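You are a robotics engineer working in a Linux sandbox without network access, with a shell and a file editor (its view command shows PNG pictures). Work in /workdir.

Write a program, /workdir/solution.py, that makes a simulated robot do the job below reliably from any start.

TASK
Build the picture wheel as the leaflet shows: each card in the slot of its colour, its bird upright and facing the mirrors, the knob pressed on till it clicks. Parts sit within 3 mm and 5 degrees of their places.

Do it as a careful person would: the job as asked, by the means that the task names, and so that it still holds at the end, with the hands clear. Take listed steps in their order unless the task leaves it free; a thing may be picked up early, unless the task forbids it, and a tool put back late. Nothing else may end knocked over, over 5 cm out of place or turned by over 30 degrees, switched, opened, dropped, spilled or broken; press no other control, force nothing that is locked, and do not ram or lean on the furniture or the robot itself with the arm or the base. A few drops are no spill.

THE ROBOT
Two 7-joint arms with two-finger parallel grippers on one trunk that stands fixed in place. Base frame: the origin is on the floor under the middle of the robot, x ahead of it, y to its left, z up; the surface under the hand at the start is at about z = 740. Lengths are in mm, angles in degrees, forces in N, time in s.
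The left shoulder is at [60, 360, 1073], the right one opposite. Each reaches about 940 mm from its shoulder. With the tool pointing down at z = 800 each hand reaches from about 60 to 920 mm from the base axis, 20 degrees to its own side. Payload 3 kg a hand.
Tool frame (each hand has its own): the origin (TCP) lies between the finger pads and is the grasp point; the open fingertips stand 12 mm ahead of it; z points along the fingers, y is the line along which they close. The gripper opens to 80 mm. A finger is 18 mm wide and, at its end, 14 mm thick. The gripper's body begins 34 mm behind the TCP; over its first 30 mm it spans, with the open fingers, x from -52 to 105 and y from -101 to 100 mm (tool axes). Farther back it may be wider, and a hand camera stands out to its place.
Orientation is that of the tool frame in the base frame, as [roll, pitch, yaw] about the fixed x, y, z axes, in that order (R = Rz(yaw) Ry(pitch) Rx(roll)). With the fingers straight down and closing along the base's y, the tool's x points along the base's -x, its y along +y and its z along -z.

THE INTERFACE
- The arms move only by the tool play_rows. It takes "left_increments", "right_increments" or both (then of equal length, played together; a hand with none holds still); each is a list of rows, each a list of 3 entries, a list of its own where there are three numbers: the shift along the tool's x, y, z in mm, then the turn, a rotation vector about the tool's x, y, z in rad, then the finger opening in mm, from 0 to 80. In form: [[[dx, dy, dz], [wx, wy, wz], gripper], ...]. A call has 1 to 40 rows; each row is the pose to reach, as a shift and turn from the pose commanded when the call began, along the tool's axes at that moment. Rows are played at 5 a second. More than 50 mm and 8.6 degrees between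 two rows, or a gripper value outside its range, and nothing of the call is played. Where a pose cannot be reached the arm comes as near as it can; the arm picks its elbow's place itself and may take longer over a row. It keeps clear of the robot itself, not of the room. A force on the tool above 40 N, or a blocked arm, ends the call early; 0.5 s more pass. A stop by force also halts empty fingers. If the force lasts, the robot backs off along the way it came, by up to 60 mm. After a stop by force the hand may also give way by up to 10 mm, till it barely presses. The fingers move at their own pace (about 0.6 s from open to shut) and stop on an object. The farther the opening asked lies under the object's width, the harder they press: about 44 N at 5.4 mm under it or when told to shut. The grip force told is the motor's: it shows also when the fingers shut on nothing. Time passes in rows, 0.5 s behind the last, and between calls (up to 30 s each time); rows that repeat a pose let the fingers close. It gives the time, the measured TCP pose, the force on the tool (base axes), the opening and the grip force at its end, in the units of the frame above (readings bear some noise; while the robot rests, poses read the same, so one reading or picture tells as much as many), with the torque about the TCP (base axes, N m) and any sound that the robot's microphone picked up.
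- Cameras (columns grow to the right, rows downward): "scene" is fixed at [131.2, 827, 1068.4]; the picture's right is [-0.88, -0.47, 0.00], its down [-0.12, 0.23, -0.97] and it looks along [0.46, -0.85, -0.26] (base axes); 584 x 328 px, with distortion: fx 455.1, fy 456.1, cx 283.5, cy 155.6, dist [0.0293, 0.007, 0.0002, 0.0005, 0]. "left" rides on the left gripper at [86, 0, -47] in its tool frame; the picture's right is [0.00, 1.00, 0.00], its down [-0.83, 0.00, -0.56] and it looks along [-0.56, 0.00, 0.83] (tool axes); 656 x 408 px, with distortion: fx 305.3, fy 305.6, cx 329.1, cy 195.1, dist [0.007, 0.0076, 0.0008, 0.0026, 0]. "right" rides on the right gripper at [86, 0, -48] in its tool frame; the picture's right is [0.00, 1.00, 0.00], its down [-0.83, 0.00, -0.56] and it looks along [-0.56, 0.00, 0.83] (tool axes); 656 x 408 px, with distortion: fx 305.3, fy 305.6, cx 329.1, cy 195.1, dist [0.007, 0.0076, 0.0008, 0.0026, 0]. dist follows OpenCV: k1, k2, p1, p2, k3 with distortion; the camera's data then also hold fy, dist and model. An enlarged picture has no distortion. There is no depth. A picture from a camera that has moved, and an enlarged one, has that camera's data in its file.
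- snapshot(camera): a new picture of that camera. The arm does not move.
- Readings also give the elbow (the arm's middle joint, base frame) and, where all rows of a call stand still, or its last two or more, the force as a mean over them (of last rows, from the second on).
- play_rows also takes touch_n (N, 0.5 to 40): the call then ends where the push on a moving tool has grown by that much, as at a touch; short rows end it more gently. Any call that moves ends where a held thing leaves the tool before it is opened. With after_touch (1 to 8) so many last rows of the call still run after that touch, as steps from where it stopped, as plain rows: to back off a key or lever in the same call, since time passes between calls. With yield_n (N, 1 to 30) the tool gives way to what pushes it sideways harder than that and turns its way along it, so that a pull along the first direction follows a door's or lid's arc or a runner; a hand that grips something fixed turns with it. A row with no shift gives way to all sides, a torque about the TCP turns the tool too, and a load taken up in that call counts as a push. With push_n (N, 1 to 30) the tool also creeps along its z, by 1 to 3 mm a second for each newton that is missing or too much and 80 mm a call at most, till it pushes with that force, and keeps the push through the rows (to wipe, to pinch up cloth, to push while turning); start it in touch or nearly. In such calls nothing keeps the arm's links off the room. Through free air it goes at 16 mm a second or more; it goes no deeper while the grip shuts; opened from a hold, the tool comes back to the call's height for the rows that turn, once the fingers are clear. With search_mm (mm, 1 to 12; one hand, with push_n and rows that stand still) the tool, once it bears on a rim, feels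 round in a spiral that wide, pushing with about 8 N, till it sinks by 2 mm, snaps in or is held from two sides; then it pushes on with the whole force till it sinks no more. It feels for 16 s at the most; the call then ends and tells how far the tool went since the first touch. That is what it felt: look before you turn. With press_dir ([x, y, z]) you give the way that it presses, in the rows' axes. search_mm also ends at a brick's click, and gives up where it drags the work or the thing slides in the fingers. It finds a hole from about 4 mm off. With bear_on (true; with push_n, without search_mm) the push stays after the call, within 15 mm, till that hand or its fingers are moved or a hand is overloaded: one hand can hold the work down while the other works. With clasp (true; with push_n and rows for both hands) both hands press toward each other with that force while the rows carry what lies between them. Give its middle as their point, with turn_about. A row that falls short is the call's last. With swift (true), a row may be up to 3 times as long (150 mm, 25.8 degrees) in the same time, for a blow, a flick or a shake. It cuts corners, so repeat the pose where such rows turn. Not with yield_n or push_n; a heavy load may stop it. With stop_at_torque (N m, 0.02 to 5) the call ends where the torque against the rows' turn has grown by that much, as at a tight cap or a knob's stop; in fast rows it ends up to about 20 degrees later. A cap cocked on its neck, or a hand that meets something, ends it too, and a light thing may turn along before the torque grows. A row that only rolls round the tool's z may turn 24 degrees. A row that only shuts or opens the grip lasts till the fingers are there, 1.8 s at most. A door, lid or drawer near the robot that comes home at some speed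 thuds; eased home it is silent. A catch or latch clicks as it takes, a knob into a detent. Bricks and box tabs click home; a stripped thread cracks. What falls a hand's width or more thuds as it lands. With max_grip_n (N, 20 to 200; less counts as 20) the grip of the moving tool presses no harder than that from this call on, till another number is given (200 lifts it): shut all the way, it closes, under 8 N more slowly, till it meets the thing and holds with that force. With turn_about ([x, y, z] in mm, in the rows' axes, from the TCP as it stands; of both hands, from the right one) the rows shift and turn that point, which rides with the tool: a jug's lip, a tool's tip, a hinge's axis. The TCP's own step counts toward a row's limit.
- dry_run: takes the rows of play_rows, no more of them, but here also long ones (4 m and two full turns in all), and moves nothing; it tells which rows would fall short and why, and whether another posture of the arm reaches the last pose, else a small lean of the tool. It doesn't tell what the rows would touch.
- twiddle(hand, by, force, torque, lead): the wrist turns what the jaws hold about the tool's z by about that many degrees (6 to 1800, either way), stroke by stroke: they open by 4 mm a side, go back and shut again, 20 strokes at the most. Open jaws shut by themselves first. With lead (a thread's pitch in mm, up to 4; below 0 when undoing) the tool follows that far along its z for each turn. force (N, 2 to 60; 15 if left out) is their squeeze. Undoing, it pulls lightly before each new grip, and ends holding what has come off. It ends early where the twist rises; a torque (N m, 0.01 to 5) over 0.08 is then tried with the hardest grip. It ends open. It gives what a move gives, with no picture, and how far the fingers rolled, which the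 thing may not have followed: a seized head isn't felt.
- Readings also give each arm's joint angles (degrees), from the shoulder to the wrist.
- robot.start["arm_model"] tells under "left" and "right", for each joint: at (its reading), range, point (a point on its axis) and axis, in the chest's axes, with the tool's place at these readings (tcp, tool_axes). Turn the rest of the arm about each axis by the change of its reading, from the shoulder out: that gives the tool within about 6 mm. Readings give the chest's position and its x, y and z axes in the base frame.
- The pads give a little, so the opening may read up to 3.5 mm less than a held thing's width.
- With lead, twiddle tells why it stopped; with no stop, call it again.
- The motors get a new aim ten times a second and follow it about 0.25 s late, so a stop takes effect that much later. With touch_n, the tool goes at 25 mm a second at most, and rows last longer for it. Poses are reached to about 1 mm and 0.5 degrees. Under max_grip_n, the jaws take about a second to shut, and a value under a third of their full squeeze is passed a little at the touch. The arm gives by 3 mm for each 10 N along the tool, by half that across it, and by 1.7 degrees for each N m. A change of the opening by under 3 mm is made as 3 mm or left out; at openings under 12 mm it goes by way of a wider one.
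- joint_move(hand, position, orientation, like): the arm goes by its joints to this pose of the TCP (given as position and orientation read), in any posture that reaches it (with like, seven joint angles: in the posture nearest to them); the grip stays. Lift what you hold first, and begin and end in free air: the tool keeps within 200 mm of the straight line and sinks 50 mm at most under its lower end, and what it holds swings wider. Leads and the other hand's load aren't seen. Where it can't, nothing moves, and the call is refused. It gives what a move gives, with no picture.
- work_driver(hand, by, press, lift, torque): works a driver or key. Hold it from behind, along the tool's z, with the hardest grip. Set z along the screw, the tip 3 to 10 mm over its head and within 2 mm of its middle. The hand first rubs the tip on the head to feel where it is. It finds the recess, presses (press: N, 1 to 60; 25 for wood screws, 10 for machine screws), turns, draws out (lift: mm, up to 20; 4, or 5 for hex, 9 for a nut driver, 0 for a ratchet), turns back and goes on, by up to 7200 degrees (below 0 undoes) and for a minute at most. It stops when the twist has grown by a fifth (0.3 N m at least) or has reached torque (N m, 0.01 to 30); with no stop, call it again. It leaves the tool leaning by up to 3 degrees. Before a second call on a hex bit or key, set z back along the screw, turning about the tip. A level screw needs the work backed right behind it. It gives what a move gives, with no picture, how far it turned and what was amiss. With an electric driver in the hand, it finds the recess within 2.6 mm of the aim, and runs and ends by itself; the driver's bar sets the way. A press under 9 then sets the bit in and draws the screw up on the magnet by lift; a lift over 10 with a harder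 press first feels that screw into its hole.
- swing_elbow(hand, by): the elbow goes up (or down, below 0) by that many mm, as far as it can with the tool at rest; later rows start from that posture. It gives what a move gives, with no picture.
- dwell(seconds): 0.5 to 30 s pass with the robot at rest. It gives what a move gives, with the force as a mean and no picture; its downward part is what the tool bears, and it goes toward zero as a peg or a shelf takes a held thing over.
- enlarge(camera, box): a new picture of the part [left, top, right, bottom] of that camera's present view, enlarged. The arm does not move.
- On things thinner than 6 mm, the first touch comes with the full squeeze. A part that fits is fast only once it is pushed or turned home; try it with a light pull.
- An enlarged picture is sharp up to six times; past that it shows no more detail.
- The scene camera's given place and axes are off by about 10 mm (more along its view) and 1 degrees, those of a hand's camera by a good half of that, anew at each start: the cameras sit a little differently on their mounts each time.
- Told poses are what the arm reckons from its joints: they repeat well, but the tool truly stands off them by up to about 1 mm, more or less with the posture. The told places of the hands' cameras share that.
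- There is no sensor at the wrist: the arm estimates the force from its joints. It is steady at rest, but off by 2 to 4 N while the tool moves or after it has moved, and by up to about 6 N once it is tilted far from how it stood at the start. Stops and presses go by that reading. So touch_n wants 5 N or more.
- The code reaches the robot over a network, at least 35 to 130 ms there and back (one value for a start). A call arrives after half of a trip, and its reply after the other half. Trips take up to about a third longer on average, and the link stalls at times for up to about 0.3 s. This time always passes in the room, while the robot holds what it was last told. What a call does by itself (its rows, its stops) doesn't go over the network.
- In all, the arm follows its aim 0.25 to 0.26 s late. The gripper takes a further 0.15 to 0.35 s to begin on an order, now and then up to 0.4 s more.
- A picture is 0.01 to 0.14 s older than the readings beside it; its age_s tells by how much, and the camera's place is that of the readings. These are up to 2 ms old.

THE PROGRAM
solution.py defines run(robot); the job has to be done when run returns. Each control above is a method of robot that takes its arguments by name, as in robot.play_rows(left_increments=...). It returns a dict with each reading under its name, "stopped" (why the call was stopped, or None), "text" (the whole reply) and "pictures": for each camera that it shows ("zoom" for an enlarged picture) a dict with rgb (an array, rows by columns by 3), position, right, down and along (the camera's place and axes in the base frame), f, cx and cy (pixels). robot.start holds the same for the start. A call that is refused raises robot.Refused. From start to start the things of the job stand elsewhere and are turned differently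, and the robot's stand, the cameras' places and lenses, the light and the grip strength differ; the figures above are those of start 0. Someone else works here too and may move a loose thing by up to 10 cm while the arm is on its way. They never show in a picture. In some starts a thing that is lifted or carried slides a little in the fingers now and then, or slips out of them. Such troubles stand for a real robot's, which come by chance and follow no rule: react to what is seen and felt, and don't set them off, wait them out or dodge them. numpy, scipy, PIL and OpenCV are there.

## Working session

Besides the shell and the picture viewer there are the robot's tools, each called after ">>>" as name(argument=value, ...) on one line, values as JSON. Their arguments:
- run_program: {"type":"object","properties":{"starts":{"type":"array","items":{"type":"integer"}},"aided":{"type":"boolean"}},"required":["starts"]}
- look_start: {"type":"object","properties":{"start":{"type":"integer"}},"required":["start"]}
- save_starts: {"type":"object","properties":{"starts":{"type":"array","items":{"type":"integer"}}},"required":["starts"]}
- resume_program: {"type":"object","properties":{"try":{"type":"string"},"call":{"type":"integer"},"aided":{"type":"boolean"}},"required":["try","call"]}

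Start 0 reads:
clock: 0.0
left_position: [521.8, 135.4, 1035.8]
left_orientation: [-180.0, 0.0, -179.9]
left_wrist_force: [0.0, 0.0, 0.0]
left_wrist_torque: [0.0, 0.0, 0.0]
left_grip_width: 80.0
left_gripper_force: 0.1
left_joint angles: [20.5, -3.5, 5.4, 128.2, 0.4, 55.4, 25.8]
left_elbow: [116.2, 331.0, 1393.2]
right_position: [437.4, -363.1, 1079.6]
right_orientation: [180.0, 0.0, -179.9]
right_wrist_force: [0.0, 0.0, 0.0]
right_wrist_torque: [0.0, 0.0, 0.0]
right_grip_width: 80.0
right_gripper_force: 0.1
right_joint angles: [-0.1, -30.7, -0.3, 147.6, -0.2, 63.2, -0.4]
right_elbow: [-31.0, -359.9, 1387.0]
chest position: [-0.1, -0.0, 1073.1]
chest axes: [[1.0, 0.0004, 0.0], [-0.0004, 1.0, 0.0], [0.0, 0.0, 1.0]]
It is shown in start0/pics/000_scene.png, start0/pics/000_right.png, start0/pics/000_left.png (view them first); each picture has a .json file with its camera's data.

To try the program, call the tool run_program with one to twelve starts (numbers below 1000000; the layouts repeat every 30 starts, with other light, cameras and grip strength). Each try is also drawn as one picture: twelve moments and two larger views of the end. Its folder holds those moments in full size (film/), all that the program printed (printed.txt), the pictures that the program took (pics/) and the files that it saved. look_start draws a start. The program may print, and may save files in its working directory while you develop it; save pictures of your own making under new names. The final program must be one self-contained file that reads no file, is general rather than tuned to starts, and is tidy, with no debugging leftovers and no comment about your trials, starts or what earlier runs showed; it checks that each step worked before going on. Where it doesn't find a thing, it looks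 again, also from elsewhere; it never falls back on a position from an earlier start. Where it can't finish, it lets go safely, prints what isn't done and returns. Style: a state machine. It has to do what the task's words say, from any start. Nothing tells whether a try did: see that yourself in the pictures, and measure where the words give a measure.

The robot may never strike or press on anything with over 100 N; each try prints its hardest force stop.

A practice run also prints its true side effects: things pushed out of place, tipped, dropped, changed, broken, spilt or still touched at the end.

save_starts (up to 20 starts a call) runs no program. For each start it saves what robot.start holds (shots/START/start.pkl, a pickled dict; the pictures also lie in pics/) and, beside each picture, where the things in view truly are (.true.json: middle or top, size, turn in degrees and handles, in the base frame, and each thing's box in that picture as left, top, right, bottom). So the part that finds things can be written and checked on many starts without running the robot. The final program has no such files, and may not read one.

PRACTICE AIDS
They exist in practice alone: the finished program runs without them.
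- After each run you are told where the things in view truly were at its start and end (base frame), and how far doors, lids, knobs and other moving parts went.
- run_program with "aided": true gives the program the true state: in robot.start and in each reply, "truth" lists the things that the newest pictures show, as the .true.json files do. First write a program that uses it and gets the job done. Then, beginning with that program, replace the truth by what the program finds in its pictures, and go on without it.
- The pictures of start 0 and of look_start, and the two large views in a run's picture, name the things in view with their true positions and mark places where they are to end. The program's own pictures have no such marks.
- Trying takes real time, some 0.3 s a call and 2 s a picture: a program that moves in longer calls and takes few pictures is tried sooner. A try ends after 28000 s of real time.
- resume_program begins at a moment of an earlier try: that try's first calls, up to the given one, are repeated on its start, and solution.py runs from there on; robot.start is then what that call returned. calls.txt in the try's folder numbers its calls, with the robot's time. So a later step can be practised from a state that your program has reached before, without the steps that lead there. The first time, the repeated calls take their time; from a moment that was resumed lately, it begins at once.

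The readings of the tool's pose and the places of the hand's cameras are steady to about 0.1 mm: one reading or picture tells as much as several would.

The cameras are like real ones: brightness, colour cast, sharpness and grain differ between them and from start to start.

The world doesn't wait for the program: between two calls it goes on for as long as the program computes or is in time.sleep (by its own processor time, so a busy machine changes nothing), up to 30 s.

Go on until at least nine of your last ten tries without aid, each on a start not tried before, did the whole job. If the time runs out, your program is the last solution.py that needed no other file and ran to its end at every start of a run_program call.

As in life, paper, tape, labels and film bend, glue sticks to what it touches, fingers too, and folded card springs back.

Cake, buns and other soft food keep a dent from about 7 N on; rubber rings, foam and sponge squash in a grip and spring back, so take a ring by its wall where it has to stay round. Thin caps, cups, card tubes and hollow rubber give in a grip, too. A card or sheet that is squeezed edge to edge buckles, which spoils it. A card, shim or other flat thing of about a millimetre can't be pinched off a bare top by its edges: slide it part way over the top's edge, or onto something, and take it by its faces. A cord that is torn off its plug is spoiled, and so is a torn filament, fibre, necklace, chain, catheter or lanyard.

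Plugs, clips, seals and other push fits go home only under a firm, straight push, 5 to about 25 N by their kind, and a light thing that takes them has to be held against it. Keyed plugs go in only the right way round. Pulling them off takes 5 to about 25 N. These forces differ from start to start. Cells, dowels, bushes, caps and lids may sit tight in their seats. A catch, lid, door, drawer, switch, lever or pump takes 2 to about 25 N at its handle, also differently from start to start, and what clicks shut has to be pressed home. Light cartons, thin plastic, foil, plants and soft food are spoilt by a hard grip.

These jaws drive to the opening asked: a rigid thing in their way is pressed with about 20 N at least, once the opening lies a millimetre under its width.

```bash
cd /workdir; ls -laR . | head -50; cat start0/pics/*.json; nproc; free -g; python3 -V
```

```text
.:
total 16
drwxr-xr-x  4 agent agent 4096 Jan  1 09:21 .
drwxr-xr-x 22 root  root  4096 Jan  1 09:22 ..
drwxr-xr-x  2 agent agent 4096 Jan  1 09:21 pics
drwxr-xr-x  3 agent agent 4096 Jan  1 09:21 start0

./pics:
total 8
drwxr-xr-x 2 agent agent 4096 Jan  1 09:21 .
drwxr-xr-x 4 agent agent 4096 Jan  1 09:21 ..

./start0:
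total 12
drwxr-xr-x 3 agent agent 4096 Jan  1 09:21 .
drwxr-xr-x 4 agent agent 4096 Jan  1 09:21 ..
drwxr-xr-x 2 agent agent 4096 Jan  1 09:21 pics

./start0/pics:
total 1052
drwxr-xr-x 2 agent agent   4096 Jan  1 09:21 .
drwxr-xr-x 3 agent agent   4096 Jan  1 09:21 ..
-rw-r--r-- 1 agent agent    269 Jan  1  1970 000_left.json
-rw-r--r-- 1 agent agent 392777 Jan  1  1970 000_left.png
-rw-r--r-- 1 agent agent    269 Jan  1  1970 000_right.json
-rw-r--r-- 1 agent agent 365345 Jan  1  1970 000_right.png
-rw-r--r-- 1 agent agent    270 Jan  1  1970 000_scene.json
-rw-r--r-- 1 agent agent 292781 Jan  1  1970 000_scene.png
{"position": [435.0, 134.6, 1083.4], "right": [-0.0026, 1.0, 0.0005], "down": [0.8268, 0.0019, 0.5625], "along": [0.5625, 0.0019, -0.8268], "f": 305.3, "cx": 329.1, "cy": 195.1, "fy": 305.6, "dist": [0.007, 0.0076, 0.0008, 0.0026, 0], "model": "radial", "age_s": 0.079}{"position": [351.8, -362.3, 1127.2], "right": [-0.0032, 1.0, 0.0003], "down": [0.8268, 0.0025, 0.5625], "along": [0.5625, 0.002, -0.8268], "f": 305.3, "cx": 329.1, "cy": 195.1, "fy": 305.6, "dist": [0.007, 0.0076, 0.0008, 0.0026, 0], "model": "radial", "age_s": 0.088}{"position": [131.2, 827.0, 1068.4], "right": [-0.881, -0.473, 0.0], "down": [-0.1222, 0.2275, -0.9661], "along": [0.457, -0.8512, -0.2583], "f": 455.1, "cx": 283.5, "cy": 155.6, "fy": 456.1, "dist": [0.0293, 0.007, 0.0002, 0.0005, 0], "model": "radial", "age_s": 0.095}2
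               total        used        free      shared  buff/cache   available
Mem:               3           0           3           0           0           3
Swap:              0           0           0
Python 3.13.15
```

View /workdir/start0/pics/000_scene.png

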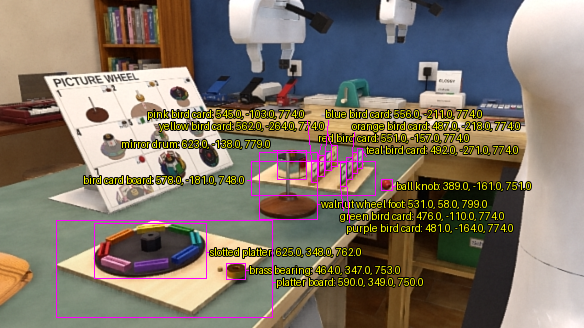

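View /workdir/start0/pics/000_left.png

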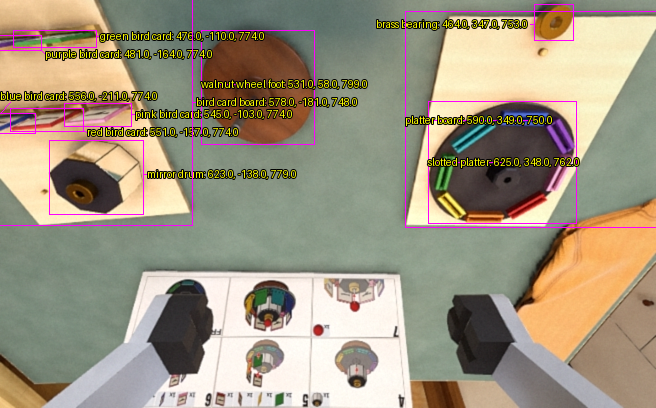

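View /workdir/start0/pics/000_right.png

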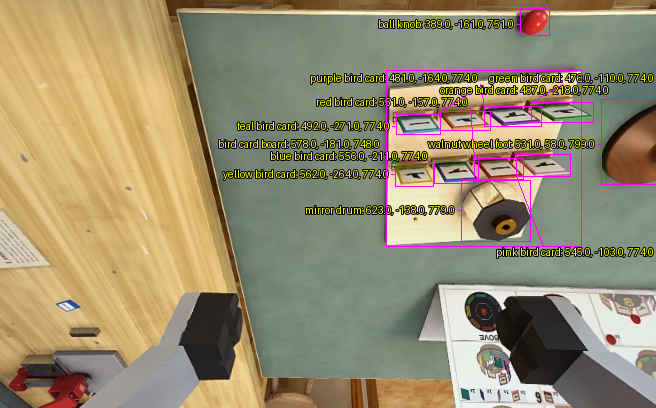

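>>> save_starts(starts=[0,1,2,3,4,5,6,7,8,9,10,11,12,13,14,15,16,17,18,19])

```text
shots/0: start.pkl, pics/000_scene.true.json, pics/000_right.true.json, pics/000_left.true.json
shots/1: start.pkl, pics/000_scene.true.json, pics/000_right.true.json, pics/000_left.true.json
shots/2: start.pkl, pics/000_scene.true.json, pics/000_right.true.json, pics/000_left.true.json
shots/3: start.pkl, pics/000_scene.true.json, pics/000_right.true.json, pics/000_left.true.json
shots/4: start.pkl, pics/000_scene.true.json, pics/000_right.true.json, pics/000_left.true.json
shots/5: start.pkl, pics/000_scene.true.json, pics/000_right.true.json, pics/000_left.true.json
shots/6: start.pkl, pics/000_scene.true.json, pics/000_right.true.json, pics/000_left.true.json
shots/7: start.pkl, pics/000_scene.true.json, pics/000_right.true.json, pics/000_left.true.json
shots/8: start.pkl, pics/000_scene.true.json, pics/000_right.true.json, pics/000_left.true.json
shots/9: start.pkl, pics/000_scene.true.json, pics/000_right.true.json, pics/000_left.true.json
shots/10: start.pkl, pics/000_scene.true.json, pics/000_right.true.json, pics/000_left.true.json
shots/11: start.pkl, pics/000_scene.true.json, pics/000_right.true.json, pics/000_left.true.json
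shots/12: start.pkl, pics/000_scene.true.json, pics/000_right.true.json, pics/000_left.true.json
shots/13: start.pkl, pics/000_scene.true.json, pics/000_right.true.json, pics/000_left.true.json
shots/14: start.pkl, pics/000_scene.true.json, pics/000_right.true.json, pics/000_left.true.json
shots/15: start.pkl, pics/000_scene.true.json, pics/000_right.true.json, pics/000_left.true.json
shots/16: start.pkl, pics/000_scene.true.json, pics/000_right.true.json, pics/000_left.true.json
shots/17: start.pkl, pics/000_scene.true.json, pics/000_right.true.json, pics/000_left.true.json
shots/18: start.pkl, pics/000_scene.true.json, pics/000_right.true.json, pics/000_left.true.json
shots/19: start.pkl, pics/000_scene.true.json, pics/000_right.true.json, pics/000_left.true.json
```

>>> look_start(start=1)

```text
clock: 0.0
left_position: [560.6, 42.6, 1064.4]
left_orientation: [-180.0, 0.0, -179.9]
left_wrist_force: [0.0, 0.0, 0.0]
left_wrist_torque: [0.0, 0.0, 0.0]
left_grip_width: 79.9
left_gripper_force: 0.1
left_joint angles: [25.3, 8.1, 7.4, 109.3, -1.2, 62.7, 33.3]
left_elbow: [169.1, 297.0, 1373.8]
right_position: [549.6, -428.9, 1042.7]
right_orientation: [-180.0, 0.0, -179.9]
right_wrist_force: [0.0, 0.0, 0.0]
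right_wrist_torque: [0.0, 0.0, 0.0]
right_grip_width: 79.9
right_gripper_force: 0.0
right_joint angles: [-9.0, -7.2, 0.9, 131.3, 0.1, 55.9, -8.2]
right_elbow: [102.0, -364.9, 1397.1]
chest position: [-0.0, -0.1, 1073.0]
chest axes: [[1.0, 0.0004, 0.0], [-0.0004, 1.0, 0.0], [0.0, 0.0, 1.0]]
pictures: runs/002_start1/pics/000_scene.png, runs/002_start1/pics/000_right.png, runs/002_start1/pics/000_left.png
```

```bash
cd /workdir; ls -R shots/0; cat shots/0/pics/000_scene.true.json; echo; python3 -c "
import pickle
s=pickle.load(open('shots/0/start.pkl','rb'))
for k,v in s.items():
    if k=='pictures':
        for c,p in v.items(): print(c,{a:(b if a!='rgb' else b.shape) for a,b in p.items()})
    else: print(k,':',v)
"; pip list 2>/dev/null
```

```text
shots/0:
pics
start.pkl

shots/0/pics:
000_left.json
000_left.png
000_left.true.json
000_right.json
000_right.png
000_right.true.json
000_scene.json
000_scene.png
000_scene.true.json
{"time_s": 0.0, "things": [{"name": "walnut wheel foot", "centre": [531.0, 58.0, 799.0], "size": [120.0, 120.0, 119.0], "yaw": 46.0, "tilt": 0, "foot_top_z": [740.0, 859.0], "box": [259, 152, 317, 219]}, {"name": "brass bearing", "centre": [464.0, 347.0, 753.0], "size": [28.0, 28.0, 10.0], "yaw": -64.0, "tilt": 0, "foot_top_z": [748.0, 758.0], "box": [226, 263, 245, 279]}, {"name": "slotted platter", "centre": [625.0, 348.0, 762.0], "size": [170.0, 170.0, 28.0], "yaw": -46.0, "tilt": 0, "foot_top_z": [748.0, 776.0], "box": [94, 223, 206, 278]}, {"name": "mirror drum", "centre": [623.0, -138.0, 779.0], "size": [68.0, 68.0, 62.0], "yaw": -11.0, "tilt": 0, "foot_top_z": [748.0, 810.0], "box": [277, 150, 306, 179]}, {"name": "red bird card", "centre": [551.0, -157.0, 774.0], "size": [40.0, 3.0, 52.0], "yaw": -84.0, "tilt": 0, "foot_top_z": [748.0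, 800.0], "box": [318, 155, 324, 176]}, {"name": "orange bird card", "centre": [487.0, -218.0, 774.0], "size": [40.0, 3.0, 52.0], "yaw": -84.0, "tilt": 0, "foot_top_z": [748.0, 800.0], "box": [352, 152, 357, 173]}, {"name": "yellow bird card", "centre": [562.0, -264.0, 774.0], "size": [40.0, 3.0, 52.0], "yaw": -84.0, "tilt": 0, "foot_top_z": [748.0, 800.0], "box": [331, 145, 337, 166]}, {"name": "green bird card", "centre": [476.0, -110.0, 774.0], "size": [40.0, 3.0, 52.0], "yaw": -84.0, "tilt": 0, "foot_top_z": [748.0, 800.0], "box": [340, 162, 346, 186]}, {"name": "teal bird card", "centre": [492.0, -271.0, 774.0], "size": [40.0, 3.0, 52.0], "yaw": -84.0, "tilt": 0, "foot_top_z": [748.0, 800.0], "box": [357, 148, 362, 168]}, {"name": "blue bird card", "centre": [556.0, -211.0, 774.0], "size": [40.0, 3.0, 52.0], "yaw": -84.0, "tilt": 0, "foot_top_z": [748.0, 800.0], "box": [325, 151, 331, 170]}, {"name": "purple bird card", "centre": [481.0, -164.0, 774.0], "size": [40.0, 3.0, 52.0], "yaw": -84.0, "tilt": 0, "foot_top_z": [748.0, 800.0], "box": [346, 157, 352, 179]}, {"name": "pink bird card", "centre": [545.0, -103.0, 774.0], "size": [40.0, 3.0, 52.0], "yaw": -84.0, "tilt": 0, "foot_top_z": [748.0, 800.0], "box": [311, 160, 317, 182]}, {"name": "ball knob", "centre": [389.0, -161.0, 751.0], "size": [24.0, 24.0, 23.0], "yaw": 48.0, "tilt": 78, "foot_top_z": [735.0, 768.0], "box": [381, 179, 392, 190]}, {"name": "platter board", "centre": [590.0, 349.0, 750.0], "size": [200.0, 260.0, 20.0], "yaw": -91.0, "tilt": 0, "foot_top_z": [740.0, 760.0], "box": [56, 220, 272, 317]}, {"name": "bird card board", "centre": [578.0, -181.0, 748.0], "size": [220.0, 260.0, 17.0], "yaw": -84.0, "tilt": 0, "foot_top_z": [740.0, 757.0], "box": [251, 161, 375, 195]}]}
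stopped : None
text : clock: 0.0
left_position: [521.8, 135.4, 1035.8]
left_orientation: [-180.0, 0.0, -179.9]
left_wrist_force: [0.0, 0.0, 0.0]
left_wrist_torque: [0.0, 0.0, 0.0]
left_grip_width: 80.0
left_gripper_force: 0.1
left_joint angles: [20.5, -3.5, 5.4, 128.2, 0.4, 55.4, 25.8]
left_elbow: [116.2, 331.0, 1393.2]
right_position: [437.4, -363.1, 1079.6]
right_orientation: [180.0, 0.0, -179.9]
right_wrist_force: [0.0, 0.0, 0.0]
right_wrist_torque: [0.0, 0.0, 0.0]
right_grip_width: 80.0
right_gripper_force: 0.1
right_joint angles: [-0.1, -30.7, -0.3, 147.6, -0.2, 63.2, -0.4]
right_elbow: [-31.0, -359.9, 1387.0]
chest position: [-0.1, -0.0, 1073.1]
chest axes: [[1.0, 0.0004, 0.0], [-0.0004, 1.0, 0.0], [0.0, 0.0, 1.0]]
clock : 0.0
left_position : [521.8, 135.4, 1035.8]
left_orientation : [-180.0, 0.0, -179.9]
left_wrist_force : [0.0, 0.0, 0.0]
left_wrist_torque : [0.0, 0.0, 0.0]
left_grip_width : 80.0
left_gripper_force : 0.1
left_joint angles : [20.5, -3.5, 5.4, 128.2, 0.4, 55.4, 25.8]
left_elbow : [116.2, 331.0, 1393.2]
right_position : [437.4, -363.1, 1079.6]
right_orientation : [180.0, 0.0, -179.9]
right_wrist_force : [0.0, 0.0, 0.0]
right_wrist_torque : [0.0, 0.0, 0.0]
right_grip_width : 80.0
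right_gripper_force : 0.1
right_joint angles : [-0.1, -30.7, -0.3, 147.6, -0.2, 63.2, -0.4]
right_elbow : [-31.0, -359.9, 1387.0]
chest position : [-0.1, -0.0, 1073.1]
chest axes : [[1.0, 0.0004, 0.0], [-0.0004, 1.0, 0.0], [0.0, 0.0, 1.0]]
scene {'position': array([ 131.2,  827. , 1068.4]), 'right': array([-0.881, -0.473,  0.   ]), 'down': array([-0.1222,  0.2275, -0.9661]), 'along': array([ 0.457 , -0.8512, -0.2583]), 'f': 455.1, 'cx': 283.5, 'cy': 155.6, 'fy': 456.1, 'dist': array([0.0293, 0.007 , 0.0002, 0.0005, 0.    ]), 'model': 'radial', 'age_s': 0.095, 'rgb': (328, 584, 3)}
right {'position': array([ 351.8, -362.3, 1127.2]), 'right': array([-3.2e-03,  1.0e+00,  3.0e-04]), 'down': array([0.8268, 0.0025, 0.5625]), 'along': array([ 0.5625,  0.002 , -0.8268]), 'f': 305.3, 'cx': 329.1, 'cy': 195.1, 'fy': 305.6, 'dist': array([0.007 , 0.0076, 0.0008, 0.0026, 0.    ]), 'model': 'radial', 'age_s': 0.088, 'rgb': (408, 656, 3)}
left {'position': array([ 435. ,  134.6, 1083.4]), 'right': array([-2.6e-03,  1.0e+00,  5.0e-04]), 'down': array([0.8268, 0.0019, 0.5625]), 'along': array([ 0.5625,  0.0019, -0.8268]), 'f': 305.3, 'cx': 329.1, 'cy': 195.1, 'fy': 305.6, 'dist': array([0.007 , 0.0076, 0.0008, 0.0026, 0.    ]), 'model': 'radial', 'age_s': 0.079, 'rgb': (408, 656, 3)}
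arm_model : {'left': {'at': [20.53, -3.53, 5.39, 128.18, 0.39, 55.37, 25.78], 'range': [[-164.0, 164.0], [-99.0, 99.0], [-164.0, 164.0], [6.0, 174.0], [-164.0, 164.0], [-33.0, 179.0], [-209.0, 119.0]], 'point': [[60.0, 360.0, 0.0], [60.0, 360.0, 0.0], [41.8, 366.8, 315.4], [115.8, 330.8, 320.5], [442.5, 173.1, 169.9], [442.5, 173.1, 169.9], [521.8, 135.0, 62.9]], 'axis': [[0.0, 0.0, -1.0], [0.3506, 0.9365, 0.0], [0.0577, -0.0216, -0.9981], [0.4369, 0.8995, 0.0058], [-0.7413, 0.3564, 0.5688], [0.4334, 0.9012, 0.0002], [0.0005, -0.0004, 1.0]], 'slides': [False, False, False, False, False, False, False], 'tcp': [521.7, 135.1, -37.1], 'tool_axes': [[-1.0, -0.0017, 0.0005], [-0.0017, 1.0, 0.0004], [-0.0005, 0.0004, -1.0]]}, 'right': {'at': [-0.1, -30.75, -0.34, 147.62, -0.18, 63.17, -0.44], 'range': [[-164.0, 164.0], [-99.0, 99.0], [-164.0, 164.0], [6.0, 174.0], [-164.0, 164.0], [-33.0, 179.0], [-209.0, 119.0]], 'point': [[60.0, -360.0, 0.0], [60.0, -360.0, 0.0], [-101.6, -359.7, 271.6], [-30.7, -360.3, 313.8], [349.2, -362.6, 213.8], [349.2, -362.6, 213.8], [437.1, -363.1, 106.7]], 'axis': [[0.0, 0.0, 1.0], [0.0017, 1.0, 0.0], [-0.5113, 0.0009, 0.8594], [0.0068, 1.0, 0.003], [0.892, -0.0047, -0.452], [0.0054, 1.0, 0.0003], [-0.0006, 0.0003, -1.0]], 'slides': [False, False, False, False, False, False, False], 'tcp': [437.0, -363.0, 6.7], 'tool_axes': [[-1.0, -0.0022, 0.0006], [-0.0022, 1.0, 0.0003], [-0.0006, 0.0003, -1.0]]}}
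```

>>> save_starts(starts=[20,21,22,23,24,25,26,27,28,29])

```text
shots/20: start.pkl, pics/000_scene.true.json, pics/000_right.true.json, pics/000_left.true.json
shots/21: start.pkl, pics/000_scene.true.json, pics/000_right.true.json, pics/000_left.true.json
shots/22: start.pkl, pics/000_scene.true.json, pics/000_right.true.json, pics/000_left.true.json
shots/23: start.pkl, pics/000_scene.true.json, pics/000_right.true.json, pics/000_left.true.json
shots/24: start.pkl, pics/000_scene.true.json, pics/000_right.true.json, pics/000_left.true.json
shots/25: start.pkl, pics/000_scene.true.json, pics/000_right.true.json, pics/000_left.true.json
shots/26: start.pkl, pics/000_scene.true.json, pics/000_right.true.json, pics/000_left.true.json
shots/27: start.pkl, pics/000_scene.true.json, pics/000_right.true.json, pics/000_left.true.json
shots/28: start.pkl, pics/000_scene.true.json, pics/000_right.true.json, pics/000_left.true.json
shots/29: start.pkl, pics/000_scene.true.json, pics/000_right.true.json, pics/000_left.true.json
```

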